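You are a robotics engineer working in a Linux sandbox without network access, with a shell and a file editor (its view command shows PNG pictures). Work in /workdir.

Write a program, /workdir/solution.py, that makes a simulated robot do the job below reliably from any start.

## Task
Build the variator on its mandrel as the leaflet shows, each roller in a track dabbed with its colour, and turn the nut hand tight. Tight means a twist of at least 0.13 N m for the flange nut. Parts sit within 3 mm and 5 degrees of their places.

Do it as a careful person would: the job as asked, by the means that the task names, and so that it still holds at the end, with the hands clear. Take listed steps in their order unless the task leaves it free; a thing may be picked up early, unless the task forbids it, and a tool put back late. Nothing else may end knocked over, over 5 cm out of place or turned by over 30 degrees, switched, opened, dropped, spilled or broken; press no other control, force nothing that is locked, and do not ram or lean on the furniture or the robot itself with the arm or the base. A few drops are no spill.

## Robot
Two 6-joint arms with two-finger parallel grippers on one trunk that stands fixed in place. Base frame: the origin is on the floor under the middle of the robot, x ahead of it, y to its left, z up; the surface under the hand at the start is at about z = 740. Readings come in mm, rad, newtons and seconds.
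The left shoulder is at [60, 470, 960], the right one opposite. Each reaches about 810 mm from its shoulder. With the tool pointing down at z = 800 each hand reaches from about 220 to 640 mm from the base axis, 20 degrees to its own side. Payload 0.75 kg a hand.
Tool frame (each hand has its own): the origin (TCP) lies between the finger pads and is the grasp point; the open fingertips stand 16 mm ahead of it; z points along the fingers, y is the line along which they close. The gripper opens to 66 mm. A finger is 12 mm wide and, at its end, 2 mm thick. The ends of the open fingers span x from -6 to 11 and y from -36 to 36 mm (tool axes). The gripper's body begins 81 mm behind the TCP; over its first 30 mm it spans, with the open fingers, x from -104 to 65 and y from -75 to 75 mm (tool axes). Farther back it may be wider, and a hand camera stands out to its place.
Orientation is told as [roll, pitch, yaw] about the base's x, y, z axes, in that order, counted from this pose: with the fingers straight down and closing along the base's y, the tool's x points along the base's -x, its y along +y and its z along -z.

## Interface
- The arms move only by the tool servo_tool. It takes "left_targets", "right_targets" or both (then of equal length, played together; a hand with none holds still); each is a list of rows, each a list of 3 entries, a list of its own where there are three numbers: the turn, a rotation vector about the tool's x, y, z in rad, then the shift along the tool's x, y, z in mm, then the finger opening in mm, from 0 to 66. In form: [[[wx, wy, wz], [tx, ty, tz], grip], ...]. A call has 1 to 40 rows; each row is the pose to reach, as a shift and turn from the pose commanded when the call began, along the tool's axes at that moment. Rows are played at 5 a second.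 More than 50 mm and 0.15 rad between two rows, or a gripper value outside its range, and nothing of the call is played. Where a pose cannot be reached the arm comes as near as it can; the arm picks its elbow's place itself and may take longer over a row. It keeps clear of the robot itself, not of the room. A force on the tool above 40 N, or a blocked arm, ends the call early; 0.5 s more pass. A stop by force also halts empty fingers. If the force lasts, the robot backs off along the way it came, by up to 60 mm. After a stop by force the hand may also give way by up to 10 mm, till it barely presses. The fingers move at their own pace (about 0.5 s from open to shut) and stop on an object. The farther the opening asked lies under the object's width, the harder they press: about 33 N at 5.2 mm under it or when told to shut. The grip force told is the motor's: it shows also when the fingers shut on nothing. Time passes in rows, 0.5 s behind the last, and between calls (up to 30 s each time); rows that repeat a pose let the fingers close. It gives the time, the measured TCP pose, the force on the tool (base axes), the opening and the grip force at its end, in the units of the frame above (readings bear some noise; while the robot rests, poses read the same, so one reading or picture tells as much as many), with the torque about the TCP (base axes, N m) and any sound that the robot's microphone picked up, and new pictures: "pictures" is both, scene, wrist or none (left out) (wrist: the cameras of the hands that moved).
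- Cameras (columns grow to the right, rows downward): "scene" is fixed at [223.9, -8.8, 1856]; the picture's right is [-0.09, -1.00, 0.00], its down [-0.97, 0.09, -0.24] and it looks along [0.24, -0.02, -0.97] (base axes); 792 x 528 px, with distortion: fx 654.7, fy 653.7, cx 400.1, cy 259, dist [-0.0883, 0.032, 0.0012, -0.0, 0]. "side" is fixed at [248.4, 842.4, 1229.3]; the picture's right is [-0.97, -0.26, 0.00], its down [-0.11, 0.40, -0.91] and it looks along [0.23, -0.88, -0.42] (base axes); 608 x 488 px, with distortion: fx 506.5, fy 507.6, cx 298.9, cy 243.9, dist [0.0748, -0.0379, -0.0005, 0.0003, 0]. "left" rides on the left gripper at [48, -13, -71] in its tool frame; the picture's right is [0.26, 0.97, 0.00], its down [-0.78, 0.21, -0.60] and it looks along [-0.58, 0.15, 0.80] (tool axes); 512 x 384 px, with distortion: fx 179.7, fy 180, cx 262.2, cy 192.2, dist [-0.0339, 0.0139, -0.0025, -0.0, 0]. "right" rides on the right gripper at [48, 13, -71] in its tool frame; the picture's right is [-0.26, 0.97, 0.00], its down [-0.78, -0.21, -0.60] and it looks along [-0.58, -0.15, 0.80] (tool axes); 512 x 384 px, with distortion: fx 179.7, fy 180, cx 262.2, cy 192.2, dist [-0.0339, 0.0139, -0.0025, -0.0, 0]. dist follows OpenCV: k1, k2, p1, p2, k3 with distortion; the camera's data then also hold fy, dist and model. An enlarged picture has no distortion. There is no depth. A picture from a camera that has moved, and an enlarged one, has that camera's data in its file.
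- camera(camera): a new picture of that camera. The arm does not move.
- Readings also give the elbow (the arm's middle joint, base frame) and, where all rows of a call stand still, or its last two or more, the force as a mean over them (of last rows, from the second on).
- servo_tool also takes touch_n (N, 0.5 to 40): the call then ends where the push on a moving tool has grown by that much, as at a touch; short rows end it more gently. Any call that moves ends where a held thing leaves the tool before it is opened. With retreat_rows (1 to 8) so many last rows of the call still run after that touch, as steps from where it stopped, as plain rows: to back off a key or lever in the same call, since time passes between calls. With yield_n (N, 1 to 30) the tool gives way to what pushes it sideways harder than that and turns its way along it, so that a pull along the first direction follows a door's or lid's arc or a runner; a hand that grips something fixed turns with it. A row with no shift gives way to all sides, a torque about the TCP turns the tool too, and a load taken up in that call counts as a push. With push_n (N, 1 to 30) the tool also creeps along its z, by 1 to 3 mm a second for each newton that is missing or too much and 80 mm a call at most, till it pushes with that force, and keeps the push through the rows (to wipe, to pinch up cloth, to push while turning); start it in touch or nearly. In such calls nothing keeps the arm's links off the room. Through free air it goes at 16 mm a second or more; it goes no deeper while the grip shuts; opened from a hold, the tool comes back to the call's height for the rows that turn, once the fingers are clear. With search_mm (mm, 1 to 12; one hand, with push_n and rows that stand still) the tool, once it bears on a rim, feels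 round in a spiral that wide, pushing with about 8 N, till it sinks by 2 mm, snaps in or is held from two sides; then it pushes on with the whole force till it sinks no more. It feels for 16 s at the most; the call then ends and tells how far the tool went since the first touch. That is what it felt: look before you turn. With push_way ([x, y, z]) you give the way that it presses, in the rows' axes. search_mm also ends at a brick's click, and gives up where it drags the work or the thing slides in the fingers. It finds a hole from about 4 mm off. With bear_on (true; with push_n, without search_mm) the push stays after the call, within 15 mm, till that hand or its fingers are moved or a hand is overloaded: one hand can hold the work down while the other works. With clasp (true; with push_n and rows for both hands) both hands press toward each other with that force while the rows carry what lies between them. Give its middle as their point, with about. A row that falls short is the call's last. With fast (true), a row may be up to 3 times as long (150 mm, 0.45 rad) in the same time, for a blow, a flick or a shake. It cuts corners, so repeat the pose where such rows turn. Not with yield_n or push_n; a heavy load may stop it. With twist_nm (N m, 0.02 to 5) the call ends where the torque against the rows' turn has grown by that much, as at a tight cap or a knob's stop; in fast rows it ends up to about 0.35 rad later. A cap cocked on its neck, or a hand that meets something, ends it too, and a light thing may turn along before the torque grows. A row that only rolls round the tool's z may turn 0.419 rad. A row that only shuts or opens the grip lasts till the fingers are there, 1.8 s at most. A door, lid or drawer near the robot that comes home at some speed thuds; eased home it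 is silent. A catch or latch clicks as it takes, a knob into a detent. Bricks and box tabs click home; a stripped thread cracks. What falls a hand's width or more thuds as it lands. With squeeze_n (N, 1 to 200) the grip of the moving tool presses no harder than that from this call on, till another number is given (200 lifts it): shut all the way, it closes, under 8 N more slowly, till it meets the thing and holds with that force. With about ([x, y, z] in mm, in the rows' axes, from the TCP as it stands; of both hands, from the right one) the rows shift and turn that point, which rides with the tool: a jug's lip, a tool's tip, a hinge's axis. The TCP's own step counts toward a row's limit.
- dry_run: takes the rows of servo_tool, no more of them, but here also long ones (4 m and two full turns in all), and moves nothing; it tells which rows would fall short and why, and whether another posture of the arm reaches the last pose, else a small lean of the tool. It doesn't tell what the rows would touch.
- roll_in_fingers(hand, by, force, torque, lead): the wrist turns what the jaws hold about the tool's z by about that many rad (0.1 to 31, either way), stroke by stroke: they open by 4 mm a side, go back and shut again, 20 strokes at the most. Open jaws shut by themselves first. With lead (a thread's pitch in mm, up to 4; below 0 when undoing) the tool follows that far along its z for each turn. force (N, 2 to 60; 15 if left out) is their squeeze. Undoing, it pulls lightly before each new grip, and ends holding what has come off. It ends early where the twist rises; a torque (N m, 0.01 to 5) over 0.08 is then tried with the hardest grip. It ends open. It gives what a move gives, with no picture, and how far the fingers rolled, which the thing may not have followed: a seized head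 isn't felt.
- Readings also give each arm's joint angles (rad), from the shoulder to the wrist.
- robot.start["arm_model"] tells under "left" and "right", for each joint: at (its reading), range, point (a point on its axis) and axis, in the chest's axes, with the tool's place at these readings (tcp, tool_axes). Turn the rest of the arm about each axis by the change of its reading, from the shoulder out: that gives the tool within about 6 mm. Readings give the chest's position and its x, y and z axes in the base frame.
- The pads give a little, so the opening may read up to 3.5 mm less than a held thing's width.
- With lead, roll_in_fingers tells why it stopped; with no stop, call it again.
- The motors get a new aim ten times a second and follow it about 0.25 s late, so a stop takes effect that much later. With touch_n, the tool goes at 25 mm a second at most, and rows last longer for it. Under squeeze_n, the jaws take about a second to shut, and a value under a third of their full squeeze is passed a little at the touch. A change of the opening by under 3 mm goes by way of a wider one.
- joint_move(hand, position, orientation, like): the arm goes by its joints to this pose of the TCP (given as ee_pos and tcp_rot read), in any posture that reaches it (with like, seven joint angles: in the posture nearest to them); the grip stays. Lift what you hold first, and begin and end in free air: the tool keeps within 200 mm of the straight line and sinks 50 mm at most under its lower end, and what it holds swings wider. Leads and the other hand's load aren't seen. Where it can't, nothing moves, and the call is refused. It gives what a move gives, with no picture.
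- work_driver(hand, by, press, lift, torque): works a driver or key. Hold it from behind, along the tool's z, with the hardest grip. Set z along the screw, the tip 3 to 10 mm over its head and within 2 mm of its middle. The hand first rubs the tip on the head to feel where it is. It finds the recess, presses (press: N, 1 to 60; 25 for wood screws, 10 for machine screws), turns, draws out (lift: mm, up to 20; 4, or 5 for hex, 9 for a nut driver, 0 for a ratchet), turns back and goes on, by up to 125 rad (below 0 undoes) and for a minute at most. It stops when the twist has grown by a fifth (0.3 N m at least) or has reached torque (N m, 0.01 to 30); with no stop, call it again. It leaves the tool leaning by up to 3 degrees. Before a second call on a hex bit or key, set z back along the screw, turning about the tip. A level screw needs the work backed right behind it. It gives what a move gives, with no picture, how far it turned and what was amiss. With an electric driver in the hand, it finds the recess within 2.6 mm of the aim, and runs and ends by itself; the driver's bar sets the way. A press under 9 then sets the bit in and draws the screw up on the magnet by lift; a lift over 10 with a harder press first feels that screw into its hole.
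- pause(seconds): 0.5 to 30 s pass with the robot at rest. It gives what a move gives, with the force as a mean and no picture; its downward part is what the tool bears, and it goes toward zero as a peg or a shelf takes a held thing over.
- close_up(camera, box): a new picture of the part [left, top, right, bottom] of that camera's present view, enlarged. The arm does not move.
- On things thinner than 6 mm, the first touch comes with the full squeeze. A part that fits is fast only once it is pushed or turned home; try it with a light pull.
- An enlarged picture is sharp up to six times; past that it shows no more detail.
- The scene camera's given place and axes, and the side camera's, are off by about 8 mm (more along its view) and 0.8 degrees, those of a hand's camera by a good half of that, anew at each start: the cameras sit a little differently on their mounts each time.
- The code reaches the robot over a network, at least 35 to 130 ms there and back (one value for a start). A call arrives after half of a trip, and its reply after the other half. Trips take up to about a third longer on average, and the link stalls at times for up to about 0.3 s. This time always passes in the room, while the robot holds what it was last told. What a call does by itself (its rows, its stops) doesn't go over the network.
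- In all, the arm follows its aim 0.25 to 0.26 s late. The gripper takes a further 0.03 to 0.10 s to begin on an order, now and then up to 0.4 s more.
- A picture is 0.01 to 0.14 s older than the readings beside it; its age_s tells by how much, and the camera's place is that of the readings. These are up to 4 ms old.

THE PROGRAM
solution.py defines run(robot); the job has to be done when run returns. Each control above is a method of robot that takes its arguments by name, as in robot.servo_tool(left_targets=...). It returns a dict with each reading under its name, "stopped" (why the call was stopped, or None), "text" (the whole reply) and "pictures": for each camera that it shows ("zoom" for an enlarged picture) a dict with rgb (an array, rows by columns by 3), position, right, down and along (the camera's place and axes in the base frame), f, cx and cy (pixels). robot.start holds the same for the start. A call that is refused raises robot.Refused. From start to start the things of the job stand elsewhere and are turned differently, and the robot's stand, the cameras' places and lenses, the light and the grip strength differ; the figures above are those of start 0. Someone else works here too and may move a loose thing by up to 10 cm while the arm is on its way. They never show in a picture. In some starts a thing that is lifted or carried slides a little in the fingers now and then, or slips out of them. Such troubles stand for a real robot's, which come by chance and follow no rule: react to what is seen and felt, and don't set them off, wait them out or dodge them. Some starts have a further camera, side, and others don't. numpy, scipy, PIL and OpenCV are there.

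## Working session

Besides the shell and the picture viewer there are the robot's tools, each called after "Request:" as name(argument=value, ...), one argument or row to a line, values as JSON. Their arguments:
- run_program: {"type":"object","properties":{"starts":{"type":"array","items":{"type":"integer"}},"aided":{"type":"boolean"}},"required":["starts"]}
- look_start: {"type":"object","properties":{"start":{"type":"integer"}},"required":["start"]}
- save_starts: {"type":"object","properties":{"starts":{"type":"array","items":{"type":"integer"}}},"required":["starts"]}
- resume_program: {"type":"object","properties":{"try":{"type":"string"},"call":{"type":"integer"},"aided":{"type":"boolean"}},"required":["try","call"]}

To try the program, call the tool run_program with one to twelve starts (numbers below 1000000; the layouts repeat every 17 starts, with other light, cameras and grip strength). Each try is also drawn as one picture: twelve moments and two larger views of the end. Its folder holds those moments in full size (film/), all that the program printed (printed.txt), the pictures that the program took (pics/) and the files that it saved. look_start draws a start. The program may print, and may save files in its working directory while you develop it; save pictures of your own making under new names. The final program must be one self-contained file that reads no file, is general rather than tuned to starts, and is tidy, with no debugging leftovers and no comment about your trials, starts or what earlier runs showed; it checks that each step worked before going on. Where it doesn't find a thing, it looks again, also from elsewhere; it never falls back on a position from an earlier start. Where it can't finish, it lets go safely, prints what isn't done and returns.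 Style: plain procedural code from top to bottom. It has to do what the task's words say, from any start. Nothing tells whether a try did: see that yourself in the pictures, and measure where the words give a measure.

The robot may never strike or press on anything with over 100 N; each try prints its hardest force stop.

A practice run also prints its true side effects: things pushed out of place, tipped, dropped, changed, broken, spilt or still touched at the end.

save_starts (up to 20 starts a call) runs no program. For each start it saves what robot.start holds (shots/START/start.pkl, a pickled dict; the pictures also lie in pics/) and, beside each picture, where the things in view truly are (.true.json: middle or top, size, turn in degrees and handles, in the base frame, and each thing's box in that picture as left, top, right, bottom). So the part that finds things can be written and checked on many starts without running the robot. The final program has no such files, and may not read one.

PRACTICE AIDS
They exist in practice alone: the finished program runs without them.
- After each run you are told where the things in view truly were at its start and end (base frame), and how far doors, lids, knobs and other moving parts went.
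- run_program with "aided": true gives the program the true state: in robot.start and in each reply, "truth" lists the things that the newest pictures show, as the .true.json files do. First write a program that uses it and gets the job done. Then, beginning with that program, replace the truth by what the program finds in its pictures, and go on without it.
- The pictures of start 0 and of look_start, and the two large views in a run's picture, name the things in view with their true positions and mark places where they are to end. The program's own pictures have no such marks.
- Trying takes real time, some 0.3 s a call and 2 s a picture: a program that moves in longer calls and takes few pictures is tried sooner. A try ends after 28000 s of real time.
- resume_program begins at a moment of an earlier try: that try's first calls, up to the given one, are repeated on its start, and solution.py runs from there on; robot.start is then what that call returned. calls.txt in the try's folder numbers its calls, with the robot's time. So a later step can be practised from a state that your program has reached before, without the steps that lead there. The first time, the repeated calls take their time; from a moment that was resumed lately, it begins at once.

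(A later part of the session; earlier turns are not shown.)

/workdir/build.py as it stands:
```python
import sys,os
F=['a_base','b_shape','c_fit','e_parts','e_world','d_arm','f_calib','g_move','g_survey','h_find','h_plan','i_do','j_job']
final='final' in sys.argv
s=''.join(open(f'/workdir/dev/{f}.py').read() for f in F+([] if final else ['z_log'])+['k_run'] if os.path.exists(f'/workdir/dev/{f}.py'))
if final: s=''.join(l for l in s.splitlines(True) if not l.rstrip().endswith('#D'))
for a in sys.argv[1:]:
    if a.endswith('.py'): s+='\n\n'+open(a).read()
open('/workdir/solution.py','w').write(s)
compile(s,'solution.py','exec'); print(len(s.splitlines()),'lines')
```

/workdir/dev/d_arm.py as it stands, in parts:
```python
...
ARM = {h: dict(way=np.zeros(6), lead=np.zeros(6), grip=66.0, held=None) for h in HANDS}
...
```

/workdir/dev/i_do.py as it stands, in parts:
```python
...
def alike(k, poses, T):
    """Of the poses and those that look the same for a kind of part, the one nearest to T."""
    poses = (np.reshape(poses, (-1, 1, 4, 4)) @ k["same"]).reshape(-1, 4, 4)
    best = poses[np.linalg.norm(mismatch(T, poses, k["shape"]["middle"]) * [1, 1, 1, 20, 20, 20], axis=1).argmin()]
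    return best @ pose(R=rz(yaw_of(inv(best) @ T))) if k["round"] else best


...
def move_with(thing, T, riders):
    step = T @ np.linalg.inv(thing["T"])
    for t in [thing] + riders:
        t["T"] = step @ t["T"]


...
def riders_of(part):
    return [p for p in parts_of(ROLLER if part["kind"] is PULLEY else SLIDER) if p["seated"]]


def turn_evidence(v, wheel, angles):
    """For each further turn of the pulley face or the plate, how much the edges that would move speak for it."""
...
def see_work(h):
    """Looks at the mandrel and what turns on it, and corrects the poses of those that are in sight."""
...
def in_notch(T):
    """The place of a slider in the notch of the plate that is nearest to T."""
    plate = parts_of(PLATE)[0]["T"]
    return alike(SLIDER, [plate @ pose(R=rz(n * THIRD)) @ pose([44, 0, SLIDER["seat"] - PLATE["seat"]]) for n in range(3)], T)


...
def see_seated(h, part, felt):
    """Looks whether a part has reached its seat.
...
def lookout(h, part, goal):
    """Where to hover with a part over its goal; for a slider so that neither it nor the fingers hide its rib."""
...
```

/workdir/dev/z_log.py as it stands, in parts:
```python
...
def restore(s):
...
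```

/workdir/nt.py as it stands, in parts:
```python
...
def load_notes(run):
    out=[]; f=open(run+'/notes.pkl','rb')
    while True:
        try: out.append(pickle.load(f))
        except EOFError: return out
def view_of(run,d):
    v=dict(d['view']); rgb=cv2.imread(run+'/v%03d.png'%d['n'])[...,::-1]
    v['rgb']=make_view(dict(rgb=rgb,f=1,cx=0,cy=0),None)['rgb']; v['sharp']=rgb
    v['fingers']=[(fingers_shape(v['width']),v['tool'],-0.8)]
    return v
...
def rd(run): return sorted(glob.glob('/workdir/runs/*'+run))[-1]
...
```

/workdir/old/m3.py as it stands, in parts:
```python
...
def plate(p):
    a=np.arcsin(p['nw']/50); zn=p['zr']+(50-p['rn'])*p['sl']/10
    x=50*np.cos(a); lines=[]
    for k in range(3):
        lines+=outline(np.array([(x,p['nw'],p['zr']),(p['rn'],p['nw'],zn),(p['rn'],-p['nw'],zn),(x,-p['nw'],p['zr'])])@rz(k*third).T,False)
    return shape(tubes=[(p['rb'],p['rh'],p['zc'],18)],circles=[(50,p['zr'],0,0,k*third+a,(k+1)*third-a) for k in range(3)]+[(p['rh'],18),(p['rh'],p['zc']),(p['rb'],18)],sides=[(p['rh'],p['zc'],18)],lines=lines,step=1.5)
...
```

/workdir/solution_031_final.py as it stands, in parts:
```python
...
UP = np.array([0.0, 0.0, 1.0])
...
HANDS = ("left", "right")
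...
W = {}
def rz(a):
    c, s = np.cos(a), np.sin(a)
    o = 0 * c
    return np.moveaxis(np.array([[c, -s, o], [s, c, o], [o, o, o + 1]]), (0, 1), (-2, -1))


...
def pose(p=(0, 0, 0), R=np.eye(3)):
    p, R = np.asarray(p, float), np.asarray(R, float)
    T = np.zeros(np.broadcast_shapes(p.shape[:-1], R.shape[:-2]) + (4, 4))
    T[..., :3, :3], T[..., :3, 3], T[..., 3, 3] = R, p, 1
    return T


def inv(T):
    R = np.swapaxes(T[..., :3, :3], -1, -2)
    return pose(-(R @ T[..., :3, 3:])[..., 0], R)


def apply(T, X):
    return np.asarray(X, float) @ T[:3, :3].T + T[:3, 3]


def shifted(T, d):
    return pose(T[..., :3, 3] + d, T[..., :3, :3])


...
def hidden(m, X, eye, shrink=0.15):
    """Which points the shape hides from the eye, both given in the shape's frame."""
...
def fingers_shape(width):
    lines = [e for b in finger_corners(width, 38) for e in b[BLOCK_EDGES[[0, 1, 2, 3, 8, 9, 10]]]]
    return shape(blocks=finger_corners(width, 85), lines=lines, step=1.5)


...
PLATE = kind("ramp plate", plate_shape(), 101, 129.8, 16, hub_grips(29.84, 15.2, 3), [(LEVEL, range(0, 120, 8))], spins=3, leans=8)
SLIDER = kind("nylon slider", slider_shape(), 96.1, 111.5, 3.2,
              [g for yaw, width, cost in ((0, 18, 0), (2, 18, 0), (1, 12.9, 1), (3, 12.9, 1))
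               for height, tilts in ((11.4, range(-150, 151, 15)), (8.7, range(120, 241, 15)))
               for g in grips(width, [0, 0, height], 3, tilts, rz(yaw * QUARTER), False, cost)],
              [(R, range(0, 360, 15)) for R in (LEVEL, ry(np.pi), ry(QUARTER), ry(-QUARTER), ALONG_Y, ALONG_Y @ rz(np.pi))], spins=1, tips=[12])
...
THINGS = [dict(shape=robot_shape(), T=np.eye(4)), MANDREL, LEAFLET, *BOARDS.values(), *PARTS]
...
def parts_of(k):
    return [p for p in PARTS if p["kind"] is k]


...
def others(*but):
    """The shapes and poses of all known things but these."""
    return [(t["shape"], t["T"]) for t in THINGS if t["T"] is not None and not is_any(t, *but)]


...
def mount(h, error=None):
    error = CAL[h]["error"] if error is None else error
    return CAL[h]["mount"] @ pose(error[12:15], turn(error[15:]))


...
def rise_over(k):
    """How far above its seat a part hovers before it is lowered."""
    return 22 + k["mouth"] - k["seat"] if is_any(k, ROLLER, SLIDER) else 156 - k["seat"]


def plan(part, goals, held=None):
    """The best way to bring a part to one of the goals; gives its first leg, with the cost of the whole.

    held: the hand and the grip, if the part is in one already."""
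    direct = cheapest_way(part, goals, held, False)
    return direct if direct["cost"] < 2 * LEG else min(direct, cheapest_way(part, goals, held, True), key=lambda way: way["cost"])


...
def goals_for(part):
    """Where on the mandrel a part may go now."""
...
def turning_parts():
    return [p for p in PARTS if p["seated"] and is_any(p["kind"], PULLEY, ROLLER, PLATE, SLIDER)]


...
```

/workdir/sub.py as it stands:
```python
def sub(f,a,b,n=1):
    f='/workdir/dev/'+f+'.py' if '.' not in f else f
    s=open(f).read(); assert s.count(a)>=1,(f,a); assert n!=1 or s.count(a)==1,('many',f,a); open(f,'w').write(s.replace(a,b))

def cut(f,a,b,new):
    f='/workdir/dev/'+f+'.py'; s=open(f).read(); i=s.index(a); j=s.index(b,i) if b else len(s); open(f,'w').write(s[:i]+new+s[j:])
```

```bash
cd /workdir; python3 - <<'EOF'
from sub import sub,cut
sub('i_do','(0.03 if riders_of(plate) else 0.095)','(0.04 if riders_of(plate) else 0.095)')
sub('i_do','''    m, turning = wheel["shape"], [p for p in turning_parts() if p is not wheel]
    telling''','''    m = wheel["shape"]
    telling''')
sub('i_do','others(wheel, *turning)','others(*turning_parts())')
EOF
python3 build.py; cat mock.py | head -70; cat > t9.py <<'EOF'
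from nt import *
for r in sys.argv[1].split(','):
    run=rd(r)
    for c in sorted(glob.glob(run+'/ck*.pkl')):
        restore(pickle.load(open(c,'rb')))
        for h in HANDS:
            p=ARM[h]['held']
            if p and p['kind'] is SLIDER and 'rough' not in p['grip']:
                leg=plan(p,goals_for(p),(h,p['grip']))
                if leg['cost']<np.inf and leg['home']:
                    T=lookout(h,p,leg['to']); over=shifted(leg['to']@inv(p['in_hand']),rise_over(SLIDER)*UP)
                    marks = apply(leg['to'], [(x, y, 7.4) for x in (-5, 0, 5) for y in (-6.7, 6.7)] + [(x, y, 15.4) for x in (-1, 4, 9) for y in (-2, 2)])
                    def cov(T):
                        X=apply(inv(T),marks); eye=mount(h)[:3,3]; ip=inv(p['in_hand'])
                        return (hidden(fingers_shape(ARM[h]['width']),X,eye,-1)|hidden(p['shape'],apply(ip,X),apply(ip,eye),-1)).mean()
                    print(r,c[-8:-4],h,'cam',apply(inv(leg['to'])@over,mount(h)[:3,3]).round(),'shift',(T-over)[:3,3]@leg['to'][:3,:3],'covered %.2f -> %.2f'%(cov(over),cov(T)))
EOF
python3 t9.py start105,start111,start114,start102,start117,start109
```

```text
2282 lines
from p2 import *
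import dv
exec(compile(open('/workdir/dev/j_job.py').read(),'dev/j_job.py','exec'),dv.__dict__)
from dv import tighten,advance
def say(*a): print(*[np.round(x,2) if isinstance(x,(np.ndarray,float)) else x for x in a])
def note(*a,**k): pass
def checkpoint(*a): pass
dv.say=say; dv.note=note; dv.checkpoint=checkpoint
class Mock:
    Refused=ValueError; t=0; calls=0
    def __init__(s): s.cmd={h:forward(h,ARM[h]['q']+lag(ARM[h]['q'],0)) for h in HANDS}; s.w={h:ARM[h]['width'] for h in HANDS}; s.obj=16.; s.floor=750; s.stop=None
    def servo_tool(s,**k):
        r=dict(stopped=None)
        for h in HANDS:
            rows=k.get(h+'_targets')
            if rows:
                assert len(rows)<=40; last=np.eye(4)
                for w,t,g in rows:
                    D=pose(t,turn(w)); d=inv(last)@D; assert np.linalg.norm(d[:3,3])<=50 and np.linalg.norm(rotvec(d[:3,:3]))<=0.15,d; last=D
                s.t+=0.2*len(rows)+0.5
                if 'twist_nm' in k and s.stop and s.stop(): r['stopped']='torque'; D=np.eye(4)
                s.cmd[h]=s.cmd[h]@D; s.w[h]=max(g,s.obj)
                if 'push_n' in k:
                    way=s.cmd[h][:3,:3]@k['push_way']; room=max(apply(tool_pose(h,ARM[h]['q']),[3.7,0,15])[2]-s.floor,0)
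                    s.cmd[h]=shifted(s.cmd[h],way*min(3.1*len(rows)-1.8,room))
            q=inverse(h,s.cmd[h]); q=q-lag(q,ARM[h]['way']); T=forward(h,q)
            r.update({h+'_ee_pos':T[:3,3],h+'_tcp_rot':Rotation.from_matrix(T[:3,:3]@DOWN.T).as_euler('xyz'),h+'_width':s.w[h],h+'_ft_force':[0,0,0],h+'_wrist_torque':[0,0,0]})
        return r
if __name__=='__main__':
    for run in ('030_start85','030_start93'):
        load_ck(rd(run)); W['tight']=False; R=W['robot']=Mock(); nut=parts_of(NUT)[0]; nut['T'][2,3]=MANDREL['T'][2,3]+131
        dv.see_work=lambda h:None
        dv.see_nut=see_nut=lambda h: nut['T'][2,3]-MANDREL['T'][2,3]
        R.stop=lambda: see_nut(0)<128.8
        tighten(); print(W['tight'],R.t)
    load_ck(rd('030_start88')); R=W['robot']=Mock(); R.obj=ARM['right']['width']; R.floor=775; p=ARM['right']['held']; p['origin']=np.array([400,0,745.]); p['unseen']=0
    t=time.process_time(); put_down('right'); print(p['T'],p['last'],time.process_time()-t); withdraw() if 0 else None
    setup(11); seat_before(SLIDER); R=W['robot']=Mock(); R.obj=18; R.floor=748
    dv.see_loose=lambda h,p:0
    p=parts_of(SLIDER)[1]; m=plan_fetch(p); pick(p,m); advance(SLIDER); print(p['T'],p['last'])
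start105 0469 left cam [-42. -15. 130.] shift [ 8. -0.  0.] covered 0.33 -> 0.00
start105 0495 left cam [ 61.  14. 115.] shift [0. 0. 0.] covered 0.00 -> 0.00
start105 0523 right cam [-26. -13. 147.] shift [  8. -10.   0.] covered 0.83 -> 0.25
start105 0526 right cam [-32. -13. 147.] shift [16.  0.  0.] covered 0.50 -> 0.00
start105 0603 right cam [-32. -14. 147.] shift [ 16. -10.   0.] covered 0.58 -> 0.00
start105 0640 right cam [-32. -13. 147.] shift [16.  0.  0.] covered 0.50 -> 0.00
start105 0656 right cam [-32. -14. 147.] shift [ 16. -10.   0.] covered 0.58 -> 0.00
start105 0769 left cam [ 25. -14. 137.] shift [0. 0. 0.] covered 0.58 -> 0.58
start111 0729 left cam [ 85.  15. 102.] shift [0. 0. 0.] covered 0.00 -> 0.00
start111 0776 left cam [-29.  14. 146.] shift [16. -0.  0.] covered 0.75 -> 0.00
start111 0779 left cam [-33.  14. 146.] shift [16.  0.  0.] covered 0.58 -> 0.00
start111 0857 left cam [-31.  15. 146.] shift [16. 10.  0.] covered 0.67 -> 0.00
start111 0924 left cam [-99. -15.  77.] shift [0. 0. 0.] covered 0.00 -> 0.00
start111 0949 left cam [-99. -14.  76.] shift [0. 0. 0.] covered 0.00 -> 0.00
start111 0952 left cam [-99. -14.  76.] shift [0. 0. 0.] covered 0.00 -> 0.00
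start111 0955 left cam [-99. -14.  76.] shift [0. 0. 0.] covered 0.00 -> 0.00
start111 1046 left cam [-99. -13.  76.] shift [0. 0. 0.] covered 0.00 -> 0.00
start111 1089 left cam [ 88.  16. 102.] shift [0. 0. 0.] covered 0.00 -> 0.00
start111 1130 left cam [ 89.  15. 101.] shift [0. 0. 0.] covered 0.00 -> 0.00
start111 1133 left cam [ 89.  15. 101.] shift [0. 0. 0.] covered 0.00 -> 0.00
start114 0381 right cam [ 57. -11. 111.] shift [0. 0. 0.] covered 0.00 -> 0.00
start114 0417 left cam [-66. -13. 125.] shift [8. 0. 0.] covered 0.17 -> 0.00
start114 0462 left cam [ 22.  14. 148.] shift [  0. -20.   0.] covered 0.58 -> 0.17
start102 0632 left cam [ 65.  17. 117.] shift [0. 0. 0.] covered 0.00 -> 0.00
start102 0662 right cam [  3.  16. 143.] shift [24.  0.  0.] covered 1.00 -> 0.00
start102 0734 left cam [ 46. -15. 131.] shift [  0. -10.   0.] covered 0.17 -> 0.00
start117 0556 left cam [-62.  -8. 113.] shift [0. 0. 0.] covered 0.00 -> 0.00
start117 0597 right cam [ 77. -15.  96.] shift [0. 0. 0.] covered 0.00 -> 0.00
start117 0649 left cam [ 41.  11. 124.] shift [0. 0. 0.] covered 0.17 -> 0.17
start109 0571 right cam [ 77. -11. 102.] shift [0. 0. 0.] covered 0.00 -> 0.00
start109 0597 right cam [-30. -11. 136.] shift [ 8. -0.  0.] covered 0.67 -> 0.42
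start109 0658 left cam [ 59.  10. 114.] shift [0. 0. 0.] covered 0.00 -> 0.00
start109 0729 right cam [-31. -10. 136.] shift [ 16. -10.   0.] covered 0.50 -> 0.00
```

```bash
cd /workdir; python3 - <<'EOF'
from sub import sub,cut
sub('i_do','''    W["scan"] = merit, turn_evidence(v, plate, angles) if plate["seated"] else None  #D
''','')
sub('i_do','''        move_with(wheel, wheel["T"] @ pose(R=rz(angles[k])), riders_of(wheel))
''','''        say("  turned by", np.degrees(angles[k]), merit.max())  #D
        move_with(wheel, wheel["T"] @ pose(R=rz(angles[k])), riders_of(wheel))
''')
EOF
cat > t10.py <<'EOF'
"""see_seated anew for sliders that had two logged looks"""
from nt import *
def note(*a,**k): pass
def say(*a):
    if a[0] in ('  firm','  off') and len(a)>2 or a[0]=='  off' and show[0]: print('   ',*[np.round(x,2).tolist() if not isinstance(x,str) else x for x in a])
show=[0]
def note(tag,v,items,score):
    show[0]=tag.startswith('seated')
    if show[0]: print('    score %.2f'%score)
g=see_work.__globals__; g['note']=note; g['say']=say
class End(Exception): pass
for r in sys.argv[1].split(','):
    run=rd(r); cks=sorted(glob.glob(run+'/ck*.pkl')); N=load_notes(run); by={d['n']:d for d in N[::-1]}
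    S=[d for d in N if d['tag'].startswith('seated nylon')]; ns=[d['n'] for d in S]
    for d in S:
        if d['n']+2 in ns and d['n']-2 not in ns:
            restore(pickle.load(open([c for c in cks if int(c[-8:-4])<d['call']][-1],'rb')))
            part=next((a['held'] for a in ARM.values() if a['held']),None)
            if part is None: continue
            for t,T in zip(THINGS,by[d['n']-1]['things']): t['T']=T
            for a in ARM.values(): a['held']=None
            for p in riders_of(parts_of(PLATE)[0]): p['T']=in_notch(p['T'])
            part['goal']=alike(SLIDER,goals_for(part),d['items'][0][1])
            seq=iter(range(d['n']-1,d['n']+5))
            def lk(*a):
                n=next(seq)
                if n not in by or not by[n]['tag'].startswith(('work','seated')): raise End
                return view_of(run,by[n])
            g['look']=lk; g['go_to_see']=lambda *a:'left'
            print(r,d['n'],'old',[round(float(by[n]['score']),2) for n in (d['n'],d['n']+2,d['n']+4) if n in ns])
            try: see_seated('left',part,True)
            except End: print('    (ran out)')
            print('    => seated',part['seated'])
EOF
python3 t10.py $(ls runs | grep -E '^0(29|30|31)' | tr '\n' ',' | sed 's/,$//')
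```

```text
030_start87 133 old [0.75, 0.72]
      firm 0.59 [-0.22, -0.25, 0.38, -0.84, -0.18, -0.04] [[0.08, 0.13, -0.99], [0.0, 0.12, -0.99]]
    score 0.59
      off [-0.22, -0.25, 0.38, -0.84, -0.18, -0.04]
    => seated True
030_start88 195 old [0.69, 0.51, 0.61]
      firm 0.49 [0.3, -1.09, 3.31, 1.57, -0.98, 4.28] [[0.16, 0.0, -0.99], [0.06, -0.01, -1.0]]
    score 0.52
      off [0.5, -0.85, 3.71, 3.55, -3.14, 4.21]
      firm 0.53 [0.32, -1.18, 5.79, 1.45, -2.52, 3.87] [[0.06, 0.16, -0.99], [0.16, 0.01, -0.99], [0.06, -0.0, -1.0]]
    score 0.59
      off [0.49, -0.98, 6.11, 3.13, -4.28, 3.74]
    => seated False
030_start97 128 old [0.36, 0.36, 0.52]
      firm 0.26 [-1.82, -1.12, -0.69, 0.21, -0.45, 1.29] [[0.03, 0.41, -0.91], [0.48, 0.21, -0.85]]
    score 0.38
      off [-0.81, -0.39, 4.53, 6.44, -23.77, -1.05]
      firm 0.29 [0.17, -0.4, 0.81, -0.27, -2.14, 0.57] [[0.11, -0.11, -0.99], [0.03, 0.41, -0.91], [0.48, 0.21, -0.85]]
    score 0.33
      off [0.22, -0.11, 4.87, 5.61, -22.02, 1.84]
    => seated False
031_start105 182 old [0.3, 0.22, 0.63]
      firm 0.56 [0.45, -1.12, -0.66, -1.29, 0.13, -1.9] [[0.15, -0.14, -0.98], [-0.27, 0.05, -0.96]]
    score 0.59
      off [1.1, -0.78, 0.5, -2.2, -4.21, -1.55]
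    => seated True
031_start112 156 old [0.61, 0.62]
      firm 0.32 [0.47, 0.56, 4.55, -1.18, -0.52, -0.6] [[-0.04, -0.2, -0.98], [0.01, 0.09, -1.0]]
    score 0.47
      off [-2.95, 0.84, 5.3, -10.18, 6.09, -0.4]
    (ran out)
    => seated False
031_start116 181 old [0.6, 0.48, 0.68]
      firm 0.53 [-0.26, 0.28, 0.56, -1.0, -0.35, -6.22] [[0.75, -0.24, -0.61], [0.15, -0.26, -0.95]]
    score 0.53
      off [-0.26, 0.28, 0.56, -1.0, -0.35, -6.22]
      firm 0.54 [-0.2, 0.37, 0.42, -0.51, -0.02, -5.88] [[0.37, -0.7, -0.61], [0.75, -0.24, -0.61], [0.15, -0.26, -0.95]]
    score 0.54
      off [-0.2, 0.37, 0.42, -0.51, -0.02, -5.88]
    => seated True
```

```bash
cd /workdir; python3 - <<'EOF'
from sub import sub,cut
sub('i_do','if score > (0.45 if trusted else 0.5) and is_home','if score > 0.45 and is_home')
EOF
python3 build.py; python3 -m pyflakes solution.py 2>/dev/null | head; python3 mock.py 2>&1 | tail -4; cp -r dev dev_bak_032
```

```text
2282 lines
  crept to [-0.17 -0.07 22.72] force [0 0 0]
  crept to [-0.23 -0.09 12.11] force [0 0 0]
  crept to [-0.23 -0.09 10.19] force [0 0 0]
None [427.42 -42.42 746.61]
```

Request:
run_program(
  starts=[120,128,129,119,121,122,123,126,130,133,124,131],
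)

```text
start 120: the program ran to its end; ended at 268 s after 174 calls; force stops 0; side effects: none; picture: runs/032_start120/film.png
truly, at the start (base frame, mm): variator mandrel middle [652.0, 136.0, 809.0], turned 91.0 degrees; copper shim middle [431.0, 468.0, 758.0], turned -89.0 degrees; pulley boss middle [527.0, 197.0, 763.0], turned -114.0 degrees; red restrictor ring middle [435.0, 328.0, 759.0], turned -89.0 degrees; sliding pulley face middle [480.0, 68.0, 762.0], turned 163.0 degrees; yellow roller middle [448.0, -83.0, 758.0], turned -177.0 degrees; blue roller middle [493.0, -81.0, 758.0], turned -177.0 degrees; yellow roller middle [450.0, -131.0, 758.0], turned -177.0 degrees; blue roller middle [495.0, -129.0, 758.0], turned -177.0 degrees; yellow roller middle [452.0, -179.0, 758.0], turned -177.0 degrees; blue roller middle [497.0, -177.0, 758.0], turned -177.0 degrees; ramp plate middle [641.0, -33.0, 758.0], turned 38.0 degrees; nylon slider middle [397.0, -133.0, 746.0], turned 34.0 degrees; nylon slider middle [727.0, -201.0, 747.0], turned 53.0 degrees; nylon slider middle [386.0, -93.0, 746.0], turned -172.0 degrees; starter gear middle [603.0, -215.0, 758.0], turned -87.0 degrees
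truly, at the end (base frame, mm): variator mandrel middle [652.0, 136.0, 809.0], turned 91.0 degrees; copper shim middle [571.0, 196.0, 741.0], turned -105.0 degrees; pulley boss middle [527.0, 197.0, 763.0], turned -114.0 degrees; red restrictor ring middle [435.0, 328.0, 759.0], turned -89.0 degrees; sliding pulley face middle [480.0, 68.0, 762.0], turned 163.0 degrees; yellow roller middle [448.0, -83.0, 758.0], turned -177.0 degrees; blue roller middle [493.0, -81.0, 758.0], turned -177.0 degrees; yellow roller middle [450.0, -131.0, 758.0], turned -177.0 degrees; blue roller middle [495.0, -129.0, 758.0], turned -177.0 degrees; yellow roller middle [452.0, -179.0, 758.0], turned -177.0 degrees; blue roller middle [497.0, -177.0, 758.0], turned -177.0 degrees; ramp plate middle [641.0, -33.0, 758.0], turned 38.0 degrees; nylon slider middle [397.0, -133.0, 746.0], turned 34.0 degrees; nylon slider middle [727.0, -201.0, 747.0], turned 53.0 degrees; nylon slider middle [386.0, -93.0, 746.0], turned -172.0 degrees; starter gear middle [603.0, -215.0, 758.0], turned -87.0 degrees
Stopped: no way to take the copper shim
Not done: copper shim, boss, red ring, sliding pulley face, roller, roller, roller, roller, roller, roller, ramp plate, nylon slider, nylon slider, nylon slider, starter gear, washer, flange nut, tightening the nut

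start 128: the program ran to its end; ended at 1851 s after 1164 calls; force stops 0; side effects: none; picture: runs/032_start128/film.png
truly, at the start (base frame, mm): variator mandrel middle [632.0, 138.0, 809.0], turned -57.0 degrees; copper shim middle [467.0, 437.0, 758.0], turned -85.0 degrees; pulley boss middle [397.0, 506.0, 752.0], turned -172.0 degrees; red restrictor ring middle [479.0, 297.0, 759.0], turned -85.0 degrees; sliding pulley face middle [429.0, 188.0, 762.0], turned 174.0 degrees; yellow roller middle [448.0, -68.0, 758.0], turned -180.0 degrees; blue roller middle [493.0, -68.0, 758.0], turned -180.0 degrees; yellow roller middle [448.0, -116.0, 758.0], turned -180.0 degrees; blue roller middle [493.0, -116.0, 758.0], turned -180.0 degrees; yellow roller middle [448.0, -164.0, 758.0], turned -180.0 degrees; blue roller middle [493.0, -164.0, 758.0], turned -180.0 degrees; ramp plate middle [593.0, -36.0, 758.0], turned -164.0 degrees; nylon slider middle [538.0, -263.0, 747.0], turned -154.0 degrees; nylon slider middle [492.0, -298.0, 747.0], turned 116.0 degrees; nylon slider middle [424.0, 81.0, 747.0], turned 64.0 degrees; starter gear middle [598.0, -206.0, 758.0], turned -90.0 degrees
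truly, at the end (base frame, mm): variator mandrel middle [632.0, 138.0, 809.0], turned -57.0 degrees; copper shim middle [632.0, 138.0, 802.0], turned 155.0 degrees; pulley boss middle [632.0, 138.0, 826.0], turned 34.0 degrees; red restrictor ring middle [632.0, 138.0, 805.0], turned 95.0 degrees; sliding pulley face middle [632.0, 138.0, 829.0], turned -91.0 degrees; yellow roller middle [647.0, 113.0, 829.0], turned 119.0 degrees; blue roller middle [662.0, 139.0, 829.0], turned 179.0 degrees; yellow roller middle [647.0, 164.0, 829.0], turned 59.0 degrees; blue roller middle [618.0, 165.0, 829.0], turned -61.0 degrees; yellow roller middle [602.0, 139.0, 829.0], turned -1.0 degrees; blue roller middle [616.0, 113.0, 829.0], turned 59.0 degrees; ramp plate middle [632.0, 138.0, 850.0], turned 29.0 degrees; nylon slider middle [594.0, 161.0, 844.0], turned 149.0 degrees; nylon slider middle [670.0, 160.0, 844.0], turned 29.0 degrees; nylon slider middle [631.0, 95.0, 844.0], turned -91.0 degrees; starter gear middle [632.0, 138.0, 862.0], turned -136.0 degrees
The variator is built and the nut is tight.

start 129: the program ran to its end; ended at 1352 s after 840 calls; force stops 0; side effects: none; picture: runs/032_start129/film.png
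truly, at the start (base frame, mm): variator mandrel middle [382.0, 126.0, 809.0], turned -6.0 degrees; copper shim middle [382.0, 478.0, 758.0], turned -99.0 degrees; pulley boss middle [488.0, 468.0, 772.0], turned 18.0 degrees; red restrictor ring middle [360.0, 340.0, 759.0], turned -99.0 degrees; sliding pulley face middle [567.0, 295.0, 771.0], turned 80.0 degrees; yellow roller middle [332.0, -105.0, 758.0], turned -177.0 degrees; blue roller middle [377.0, -103.0, 758.0], turned -177.0 degrees; yellow roller middle [335.0, -153.0, 758.0], turned -177.0 degrees; blue roller middle [380.0, -151.0, 758.0], turned -177.0 degrees; yellow roller middle [337.0, -201.0, 758.0], turned -177.0 degrees; blue roller middle [382.0, -199.0, 758.0], turned -177.0 degrees; ramp plate middle [480.0, -125.0, 764.0], turned -87.0 degrees; nylon slider middle [513.0, -13.0, 747.0], turned 0.0 degrees; nylon slider middle [640.0, -260.0, 747.0], turned 157.0 degrees; nylon slider middle [655.0, -177.0, 747.0], turned -63.0 degrees; starter gear middle [489.0, -235.0, 758.0], turned -87.0 degrees
truly, at the end (base frame, mm): variator mandrel middle [382.0, 126.0, 809.0], turned -6.0 degrees; copper shim middle [382.0, 126.0, 802.0], turned 159.0 degrees; pulley boss middle [381.0, 126.0, 826.0], turned -90.0 degrees; red restrictor ring middle [382.0, 126.0, 805.0], turned -171.0 degrees; sliding pulley face middle [381.0, 126.0, 829.0], turned 150.0 degrees; yellow roller middle [396.0, 101.0, 829.0], turned 120.0 degrees; blue roller middle [411.0, 127.0, 829.0], turned 180.0 degrees; yellow roller middle [396.0, 152.0, 829.0], turned 60.0 degrees; blue roller middle [367.0, 152.0, 829.0], turned 120.0 degrees; yellow roller middle [351.0, 127.0, 829.0], turned 0.0 degrees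; blue roller middle [366.0, 101.0, 829.0], turned 60.0 degrees; ramp plate middle [381.0, 126.0, 850.0], turned 29.0 degrees; nylon slider middle [419.0, 148.0, 844.0], turned 29.0 degrees; nylon slider middle [381.0, 82.0, 844.0], turned -90.0 degrees; nylon slider middle [343.0, 149.0, 844.0], turned 149.0 degrees; starter gear middle [382.0, 126.0, 862.0], turned 47.0 degrees
The variator is built and the nut is tight.

start 119: the program ran to its end; ended at 1549 s after 936 calls; force stops 0; side effects: none; picture: runs/032_start119/film.png
truly, at the start (base frame, mm): variator mandrel middle [533.0, 18.0, 809.0], turned -151.0 degrees; copper shim middle [374.0, 309.0, 758.0], turned -86.0 degrees; pulley boss middle [537.0, 346.0, 772.0], turned 48.0 degrees; red restrictor ring middle [384.0, 170.0, 759.0], turned -86.0 degrees; sliding pulley face middle [593.0, 228.0, 771.0], turned -95.0 degrees; yellow roller middle [383.0, -160.0, 758.0], turned -180.0 degrees; blue roller middle [428.0, -160.0, 758.0], turned -180.0 degrees; yellow roller middle [383.0, -208.0, 758.0], turned -180.0 degrees; blue roller middle [428.0, -208.0, 758.0], turned -180.0 degrees; yellow roller middle [383.0, -256.0, 758.0], turned -180.0 degrees; blue roller middle [428.0, -256.0, 758.0], turned -180.0 degrees; ramp plate middle [366.0, -383.0, 754.0], turned 72.0 degrees; nylon slider middle [600.0, -388.0, 747.0], turned 100.0 degrees; nylon slider middle [311.0, -89.0, 747.0], turned 126.0 degrees; nylon slider middle [563.0, -363.0, 747.0], turned -116.0 degrees; starter gear middle [533.0, -298.0, 758.0], turned -90.0 degrees
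truly, at the end (base frame, mm): variator mandrel middle [533.0, 18.0, 809.0], turned -151.0 degrees; copper shim middle [533.0, 18.0, 802.0], turned 129.0 degrees; pulley boss middle [533.0, 18.0, 826.0], turned 20.0 degrees; red restrictor ring middle [533.0, 18.0, 805.0], turned -51.0 degrees; sliding pulley face middle [533.0, 18.0, 829.0], turned -133.0 degrees; yellow roller middle [526.0, -11.0, 829.0], turned 76.0 degrees; blue roller middle [505.0, 10.0, 829.0], turned 17.0 degrees; yellow roller middle [512.0, 38.0, 829.0], turned -43.0 degrees; blue roller middle [540.0, 46.0, 829.0], turned -103.0 degrees; yellow roller middle [562.0, 26.0, 829.0], turned -163.0 degrees; blue roller middle [555.0, -3.0, 829.0], turned 137.0 degrees; ramp plate middle [533.0, 18.0, 850.0], turned -13.0 degrees; nylon slider middle [576.0, 8.0, 844.0], turned -14.0 degrees; nylon slider middle [503.0, -14.0, 844.0], turned -133.0 degrees; nylon slider middle [521.0, 60.0, 844.0], turned 106.0 degrees; starter gear middle [533.0, 18.0, 862.0], turned 31.0 degrees
The variator is built and the nut is tight.

start 121: the program ran to its end; ended at 1138 s after 692 calls; force stops 0; side effects: none; picture: runs/032_start121/film.png
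truly, at the start (base frame, mm): variator mandrel middle [430.0, 78.0, 809.0], turned -97.0 degrees; copper shim middle [266.0, 398.0, 758.0], turned -89.0 degrees; pulley boss middle [267.0, 125.0, 763.0], turned 73.0 degrees; red restrictor ring middle [269.0, 258.0, 759.0], turned -89.0 degrees; sliding pulley face middle [480.0, 325.0, 771.0], turned 170.0 degrees; yellow roller middle [285.0, -113.0, 758.0], turned -176.0 degrees; blue roller middle [330.0, -109.0, 758.0], turned -176.0 degrees; yellow roller middle [289.0, -161.0, 758.0], turned -176.0 degrees; blue roller middle [334.0, -157.0, 758.0], turned -176.0 degrees; yellow roller middle [293.0, -208.0, 758.0], turned -176.0 degrees; blue roller middle [337.0, -205.0, 758.0], turned -176.0 degrees; ramp plate middle [434.0, -129.0, 764.0], turned -86.0 degrees; nylon slider middle [266.0, -337.0, 747.0], turned 61.0 degrees; nylon slider middle [569.0, -120.0, 747.0], turned -69.0 degrees; nylon slider middle [583.0, -271.0, 747.0], turned 87.0 degrees; starter gear middle [445.0, -239.0, 758.0], turned -86.0 degrees
truly, at the end (base frame, mm): variator mandrel middle [430.0, 78.0, 809.0], turned -97.0 degrees; copper shim middle [430.0, 78.0, 802.0], turned -84.0 degrees; pulley boss middle [430.0, 78.0, 826.0], turned 35.0 degrees; red restrictor ring middle [430.0, 78.0, 805.0], turned 96.0 degrees; sliding pulley face middle [430.0, 78.0, 829.0], turned -164.0 degrees; yellow roller middle [459.0, 71.0, 829.0], turned 166.0 degrees; blue roller middle [438.0, 49.0, 829.0], turned 107.0 degrees; yellow roller middle [422.0, 106.0, 829.0], turned -74.0 degrees; blue roller middle [451.0, 99.0, 829.0], turned -134.0 degrees; yellow roller middle [409.0, 56.0, 829.0], turned 50.0 degrees; blue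 roller middle [401.0, 85.0, 829.0], turned -14.0 degrees; ramp plate middle [430.0, 78.0, 850.0], turned -165.0 degrees; nylon slider middle [388.0, 66.0, 844.0], turned -164.0 degrees; nylon slider middle [462.0, 47.0, 844.0], turned -44.0 degrees; nylon slider middle [441.0, 121.0, 844.0], turned 76.0 degrees; starter gear middle [430.0, 78.0, 862.0], turned 37.0 degrees
The variator is built and the nut is tight.

start 122: the program ran to its end; ended at 1273 s after 777 calls; force stops 0; side effects: none; picture: runs/032_start122/film.png
truly, at the start (base frame, mm): variator mandrel middle [376.0, 126.0, 809.0], turned -177.0 degrees; copper shim middle [370.0, 460.0, 758.0], turned -98.0 degrees; pulley boss middle [422.0, 319.0, 772.0], turned -45.0 degrees; red restrictor ring middle [351.0, 321.0, 759.0], turned -98.0 degrees; sliding pulley face middle [526.0, 409.0, 771.0], turned 167.0 degrees; yellow roller middle [339.0, -77.0, 758.0], turned 4.0 degrees; blue roller middle [383.0, -74.0, 758.0], turned 4.0 degrees; yellow roller middle [342.0, -125.0, 758.0], turned 4.0 degrees; blue roller middle [387.0, -122.0, 758.0], turned 4.0 degrees; yellow roller middle [345.0, -173.0, 758.0], turned 4.0 degrees; blue roller middle [390.0, -170.0, 758.0], turned 4.0 degrees; ramp plate middle [612.0, -226.0, 755.0], turned 89.0 degrees; nylon slider middle [267.0, -74.0, 747.0], turned 152.0 degrees; nylon slider middle [459.0, 13.0, 747.0], turned 78.0 degrees; nylon slider middle [442.0, -38.0, 756.0], turned 13.0 degrees; starter gear middle [499.0, -204.0, 758.0], turned -86.0 degrees
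truly, at the end (base frame, mm): variator mandrel middle [376.0, 126.0, 809.0], turned -177.0 degrees; copper shim middle [375.0, 126.0, 802.0], turned -170.0 degrees; pulley boss middle [376.0, 126.0, 826.0], turned -159.0 degrees; red restrictor ring middle [375.0, 126.0, 805.0], turned -170.0 degrees; sliding pulley face middle [376.0, 126.0, 829.0], turned -78.0 degrees; yellow roller middle [396.0, 104.0, 829.0], turned -48.0 degrees; blue roller middle [404.0, 133.0, 829.0], turned -168.0 degrees; yellow roller middle [385.0, 155.0, 829.0], turned -108.0 degrees; blue roller middle [355.0, 148.0, 829.0], turned -48.0 degrees; yellow roller middle [347.0, 121.0, 829.0], turned 12.0 degrees; blue roller middle [366.0, 98.0, 829.0], turned 72.0 degrees; ramp plate middle [376.0, 126.0, 850.0], turned 161.0 degrees; nylon slider middle [385.0, 84.0, 844.0], turned -79.0 degrees; nylon slider middle [334.0, 140.0, 844.0], turned 162.0 degrees; nylon slider middle [409.0, 156.0, 844.0], turned 42.0 degrees; starter gear middle [375.0, 126.0, 862.0], turned -131.0 degrees
The variator is built and the nut is tight.

start 123: the program ran to its end; ended at 1469 s after 890 calls; force stops 0; side effects: none; picture: runs/032_start123/film.png
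truly, at the start (base frame, mm): variator mandrel middle [529.0, 77.0, 809.0], turned -177.0 degrees; copper shim middle [435.0, 386.0, 758.0], turned -97.0 degrees; pulley boss middle [475.0, -26.0, 763.0], turned 99.0 degrees; red restrictor ring middle [417.0, 248.0, 759.0], turned -97.0 degrees; sliding pulley face middle [541.0, 361.0, 772.0], turned -119.0 degrees; yellow roller middle [379.0, -126.0, 758.0], turned 175.0 degrees; blue roller middle [424.0, -131.0, 758.0], turned 175.0 degrees; yellow roller middle [374.0, -174.0, 758.0], turned 175.0 degrees; blue roller middle [419.0, -178.0, 758.0], turned 175.0 degrees; yellow roller middle [370.0, -222.0, 758.0], turned 175.0 degrees; blue roller middle [414.0, -226.0, 758.0], turned 175.0 degrees; ramp plate middle [605.0, -108.0, 756.0], turned 96.0 degrees; nylon slider middle [602.0, -249.0, 756.0], turned -78.0 degrees; nylon slider middle [363.0, -51.0, 747.0], turned -5.0 degrees; nylon slider middle [695.0, -230.0, 747.0], turned -29.0 degrees; starter gear middle [514.0, -278.0, 758.0], turned -95.0 degrees
truly, at the end (base frame, mm): variator mandrel middle [529.0, 77.0, 809.0], turned -177.0 degrees; copper shim middle [530.0, 77.0, 802.0], turned 170.0 degrees; pulley boss middle [529.0, 77.0, 826.0], turned 140.0 degrees; red restrictor ring middle [530.0, 77.0, 805.0], turned 140.0 degrees; sliding pulley face middle [529.0, 77.0, 829.0], turned 20.0 degrees; yellow roller middle [549.0, 100.0, 829.0], turned -130.0 degrees; blue roller middle [558.0, 72.0, 829.0], turned 170.0 degrees; yellow roller middle [540.0, 48.0, 829.0], turned 110.0 degrees; blue roller middle [519.0, 106.0, 829.0], turned -70.0 degrees; yellow roller middle [500.0, 82.0, 829.0], turned -10.0 degrees; blue roller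 middle [510.0, 54.0, 829.0], turned 50.0 degrees; ramp plate middle [529.0, 77.0, 850.0], turned 139.0 degrees; nylon slider middle [521.0, 34.0, 844.0], turned -101.0 degrees; nylon slider middle [496.0, 106.0, 844.0], turned 140.0 degrees; nylon slider middle [571.0, 92.0, 844.0], turned 19.0 degrees; starter gear middle [529.0, 77.0, 862.0], turned -156.0 degrees
The variator is built and the nut is tight.

start 126: the program ran to its end; ended at 1915 s after 1566 calls; force stops 1, the hardest at 40 N; side effects: none; picture: runs/032_start126/film.png
truly, at the start (base frame, mm): variator mandrel middle [505.0, 27.0, 809.0], turned -99.0 degrees; copper shim middle [353.0, 382.0, 758.0], turned -90.0 degrees; pulley boss middle [418.0, 454.0, 763.0], turned -46.0 degrees; red restrictor ring middle [353.0, 242.0, 759.0], turned -90.0 degrees; sliding pulley face middle [454.0, 187.0, 768.0], turned -98.0 degrees; yellow roller middle [332.0, -148.0, 758.0], turned -176.0 degrees; blue roller middle [377.0, -144.0, 758.0], turned -176.0 degrees; yellow roller middle [335.0, -195.0, 758.0], turned -176.0 degrees; blue roller middle [380.0, -192.0, 758.0], turned -176.0 degrees; yellow roller middle [338.0, -243.0, 758.0], turned -176.0 degrees; blue roller middle [383.0, -240.0, 758.0], turned -176.0 degrees; ramp plate middle [480.0, -165.0, 764.0], turned -86.0 degrees; nylon slider middle [649.0, -277.0, 747.0], turned 1.0 degrees; nylon slider middle [610.0, -183.0, 747.0], turned 62.0 degrees; nylon slider middle [548.0, -307.0, 756.0], turned 67.0 degrees; starter gear middle [491.0, -275.0, 758.0], turned -86.0 degrees
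truly, at the end (base frame, mm): variator mandrel middle [505.0, 26.0, 809.0], turned -99.0 degrees; copper shim middle [505.0, 26.0, 802.0], turned 121.0 degrees; pulley boss middle [505.0, 26.0, 826.0], turned 91.0 degrees; red restrictor ring middle [505.0, 26.0, 805.0], turned 91.0 degrees; sliding pulley face middle [505.0, 26.0, 829.0], turned -114.0 degrees; yellow roller middle [478.0, 39.0, 829.0], turned -24.0 degrees; blue roller middle [480.0, 9.0, 829.0], turned 36.0 degrees; yellow roller middle [530.0, 44.0, 829.0], turned -144.0 degrees; blue roller middle [502.0, 56.0, 829.0], turned -84.0 degrees; yellow roller middle [424.0, 335.0, 758.0], turned -24.0 degrees; blue roller middle [532.0, 13.0, 829.0], turned 156.0 degrees; ramp plate middle [480.0, -165.0, 764.0], turned -86.0 degrees; nylon slider middle [649.0, -277.0, 747.0], turned 1.0 degrees; nylon slider middle [610.0, -183.0, 747.0], turned 62.0 degrees; nylon slider middle [547.0, -307.0, 756.0], turned 67.0 degrees; starter gear middle [491.0, -275.0, 758.0], turned -86.0 degrees
Stopped: the hand met something on its way down
Not done: roller, ramp plate, nylon slider, nylon slider, nylon slider, starter gear, washer, flange nut, tightening the nut

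start 130: the program ran to its end; ended at 1444 s after 873 calls; force stops 0; side effects: none; picture: runs/032_start130/film.png
truly, at the start (base frame, mm): variator mandrel middle [466.0, 61.0, 809.0], turned -17.0 degrees; copper shim middle [432.0, 393.0, 758.0], turned -97.0 degrees; pulley boss middle [340.0, 331.0, 763.0], turned 107.0 degrees; red restrictor ring middle [415.0, 254.0, 759.0], turned -97.0 degrees; sliding pulley face middle [615.0, 313.0, 771.0], turned 6.0 degrees; yellow roller middle [398.0, -118.0, 758.0], turned 180.0 degrees; blue roller middle [443.0, -118.0, 758.0], turned 180.0 degrees; yellow roller middle [398.0, -166.0, 758.0], turned 180.0 degrees; blue roller middle [443.0, -166.0, 758.0], turned 180.0 degrees; yellow roller middle [398.0, -214.0, 758.0], turned 180.0 degrees; blue roller middle [443.0, -214.0, 758.0], turned 180.0 degrees; ramp plate middle [691.0, -292.0, 754.0], turned -115.0 degrees; nylon slider middle [342.0, -99.0, 747.0], turned 114.0 degrees; nylon slider middle [616.0, -62.0, 749.0], turned -45.0 degrees; nylon slider middle [434.0, -66.0, 746.0], turned -104.0 degrees; starter gear middle [548.0, -256.0, 758.0], turned -90.0 degrees
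truly, at the end (base frame, mm): variator mandrel middle [466.0, 61.0, 809.0], turned -17.0 degrees; copper shim middle [466.0, 61.0, 802.0], turned -83.0 degrees; pulley boss middle [466.0, 61.0, 826.0], turned 99.0 degrees; red restrictor ring middle [466.0, 61.0, 805.0], turned -173.0 degrees; sliding pulley face middle [466.0, 61.0, 829.0], turned 17.0 degrees; yellow roller middle [474.0, 33.0, 829.0], turned 107.0 degrees; blue roller middle [445.0, 40.0, 829.0], turned 47.0 degrees; yellow roller middle [486.0, 84.0, 829.0], turned -133.0 degrees; blue roller middle [495.0, 55.0, 829.0], turned 167.0 degrees; yellow roller middle [437.0, 69.0, 829.0], turned -13.0 degrees; blue roller middle [458.0, 90.0, 829.0], turned -73.0 degrees; ramp plate middle [466.0, 61.0, 850.0], turned -103.0 degrees; nylon slider middle [508.0, 74.0, 844.0], turned 17.0 degrees; nylon slider middle [434.0, 92.0, 844.0], turned 137.0 degrees; nylon slider middle [456.0, 19.0, 844.0], turned -103.0 degrees; starter gear middle [466.0, 61.0, 862.0], turned 38.0 degrees
The variator is built and the nut is tight.

start 133: the program ran to its end; ended at 1876 s after 1174 calls; force stops 0; side effects: none; picture: runs/032_start133/film.png
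truly, at the start (base frame, mm): variator mandrel middle [566.0, 46.0, 809.0], turned -171.0 degrees; copper shim middle [433.0, 355.0, 758.0], turned -90.0 degrees; pulley boss middle [341.0, 357.0, 763.0], turned 31.0 degrees; red restrictor ring middle [432.0, 215.0, 759.0], turned -90.0 degrees; sliding pulley face middle [550.0, 402.0, 770.0], turned -109.0 degrees; yellow roller middle [398.0, -168.0, 758.0], turned -180.0 degrees; blue roller middle [443.0, -168.0, 758.0], turned -180.0 degrees; yellow roller middle [398.0, -216.0, 758.0], turned -180.0 degrees; blue roller middle [443.0, -216.0, 758.0], turned -180.0 degrees; yellow roller middle [398.0, -264.0, 758.0], turned -180.0 degrees; blue roller middle [443.0, -264.0, 758.0], turned -180.0 degrees; ramp plate middle [627.0, -208.0, 758.0], turned 10.0 degrees; nylon slider middle [437.0, -356.0, 747.0], turned -91.0 degrees; nylon slider middle [585.0, -91.0, 747.0], turned -136.0 degrees; nylon slider middle [631.0, -72.0, 747.0], turned 44.0 degrees; starter gear middle [548.0, -306.0, 758.0], turned -90.0 degrees
truly, at the end (base frame, mm): variator mandrel middle [566.0, 46.0, 809.0], turned -171.0 degrees; copper shim middle [566.0, 46.0, 802.0], turned 176.0 degrees; pulley boss middle [566.0, 47.0, 826.0], turned 180.0 degrees; red restrictor ring middle [566.0, 46.0, 805.0], turned 57.0 degrees; sliding pulley face middle [566.0, 47.0, 829.0], turned -18.0 degrees; yellow roller middle [595.0, 54.0, 829.0], turned -168.0 degrees; blue roller middle [586.0, 25.0, 829.0], turned 132.0 degrees; yellow roller middle [557.0, 19.0, 829.0], turned -108.0 degrees; blue roller middle [537.0, 41.0, 829.0], turned -168.0 degrees; yellow roller middle [546.0, 68.0, 829.0], turned -48.0 degrees;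 blue roller middle [575.0, 75.0, 829.0], turned -108.0 degrees; ramp plate middle [565.0, 47.0, 850.0], turned -19.0 degrees; nylon slider middle [533.0, 18.0, 844.0], turned -138.0 degrees; nylon slider middle [557.0, 90.0, 844.0], turned 102.0 degrees; nylon slider middle [608.0, 33.0, 844.0], turned -18.0 degrees; starter gear middle [566.0, 46.0, 862.0], turned -152.0 degrees
The variator is built and the nut is tight.

start 124: the program ran to its end; ended at 1279 s after 766 calls; force stops 0; side effects: none; picture: runs/032_start124/film.png
truly, at the start (base frame, mm): variator mandrel middle [500.0, 47.0, 809.0], turned -81.0 degrees; copper shim middle [344.0, 369.0, 758.0], turned -89.0 degrees; pulley boss middle [464.0, 394.0, 772.0], turned -9.0 degrees; red restrictor ring middle [346.0, 229.0, 759.0], turned -89.0 degrees; sliding pulley face middle [533.0, 223.0, 771.0], turned 16.0 degrees; yellow roller middle [324.0, -129.0, 758.0], turned 180.0 degrees; blue roller middle [369.0, -129.0, 758.0], turned 180.0 degrees; yellow roller middle [323.0, -177.0, 758.0], turned 180.0 degrees; blue roller middle [368.0, -177.0, 758.0], turned 180.0 degrees; yellow roller middle [323.0, -225.0, 758.0], turned 180.0 degrees; blue roller middle [368.0, -225.0, 758.0], turned 180.0 degrees; ramp plate middle [308.0, 99.0, 749.0], turned 161.0 degrees; nylon slider middle [617.0, -272.0, 747.0], turned -82.0 degrees; nylon slider middle [410.0, -121.0, 756.0], turned -32.0 degrees; nylon slider middle [328.0, -94.0, 756.0], turned 161.0 degrees; starter gear middle [472.0, -268.0, 758.0], turned -90.0 degrees
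truly, at the end (base frame, mm): variator mandrel middle [500.0, 47.0, 809.0], turned -81.0 degrees; copper shim middle [500.0, 47.0, 802.0], turned 138.0 degrees; pulley boss middle [500.0, 47.0, 826.0], turned -142.0 degrees; red restrictor ring middle [500.0, 47.0, 805.0], turned 105.0 degrees; sliding pulley face middle [500.0, 47.0, 829.0], turned 17.0 degrees; yellow roller middle [508.0, 19.0, 829.0], turned 107.0 degrees; blue roller middle [528.0, 40.0, 829.0], turned 167.0 degrees; yellow roller middle [519.0, 69.0, 829.0], turned -133.0 degrees; blue roller middle [491.0, 76.0, 829.0], turned -72.0 degrees; yellow roller middle [470.0, 54.0, 829.0], turned -13.0 degrees; blue roller middle [479.0, 24.0, 829.0], turned 47.0 degrees; ramp plate middle [500.0, 47.0, 850.0], turned -102.0 degrees; nylon slider middle [542.0, 60.0, 844.0], turned 17.0 degrees; nylon slider middle [490.0, 4.0, 844.0], turned -103.0 degrees; nylon slider middle [468.0, 76.0, 844.0], turned 137.0 degrees; starter gear middle [500.0, 47.0, 862.0], turned -176.0 degrees
The variator is built and the nut is tight.

start 131: the program ran to its end; ended at 1114 s after 714 calls; force stops 0; side effects: none; picture: runs/032_start131/film.png
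truly, at the start (base frame, mm): variator mandrel middle [330.0, 91.0, 809.0], turned -6.0 degrees; copper shim middle [367.0, 386.0, 758.0], turned -92.0 degrees; pulley boss middle [520.0, 399.0, 772.0], turned -4.0 degrees; red restrictor ring middle [362.0, 246.0, 759.0], turned -92.0 degrees; sliding pulley face middle [525.0, 219.0, 771.0], turned -161.0 degrees; yellow roller middle [332.0, -151.0, 758.0], turned -179.0 degrees; blue roller middle [377.0, -150.0, 758.0], turned -179.0 degrees; yellow roller middle [333.0, -199.0, 758.0], turned -179.0 degrees; blue roller middle [378.0, -198.0, 758.0], turned -179.0 degrees; yellow roller middle [334.0, -247.0, 758.0], turned -179.0 degrees; blue roller middle [379.0, -246.0, 758.0], turned -179.0 degrees; ramp plate middle [341.0, -389.0, 749.0], turned 15.0 degrees; nylon slider middle [286.0, -6.0, 747.0], turned -31.0 degrees; nylon slider middle [567.0, -233.0, 756.0], turned -114.0 degrees; nylon slider middle [603.0, -22.0, 747.0], turned 140.0 degrees; starter gear middle [484.0, -287.0, 758.0], turned -89.0 degrees
truly, at the end (base frame, mm): variator mandrel middle [330.0, 91.0, 809.0], turned -6.0 degrees; copper shim middle [330.0, 91.0, 802.0], turned -142.0 degrees; pulley boss middle [330.0, 92.0, 826.0], turned -117.0 degrees; red restrictor ring middle [330.0, 92.0, 805.0], turned -145.0 degrees; sliding pulley face middle [330.0, 92.0, 829.0], turned 93.0 degrees; yellow roller middle [314.0, 117.0, 829.0], turned -57.0 degrees; blue roller middle [300.0, 91.0, 829.0], turned 3.0 degrees; yellow roller middle [359.0, 94.0, 829.0], turned 3.0 degrees; blue roller middle [346.0, 68.0, 829.0], turned -57.0 degrees; yellow roller middle [316.0, 66.0, 829.0], turned 63.0 degrees; blue roller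 middle [343.0, 119.0, 829.0], turned 63.0 degrees; ramp plate middle [330.0, 92.0, 850.0], turned -147.0 degrees; nylon slider middle [369.0, 72.0, 844.0], turned -27.0 degrees; nylon slider middle [293.0, 68.0, 844.0], turned -147.0 degrees; nylon slider middle [328.0, 136.0, 844.0], turned 94.0 degrees; starter gear middle [330.0, 92.0, 862.0], turned 0.0 degrees
The variator is built and the nut is tight.
```

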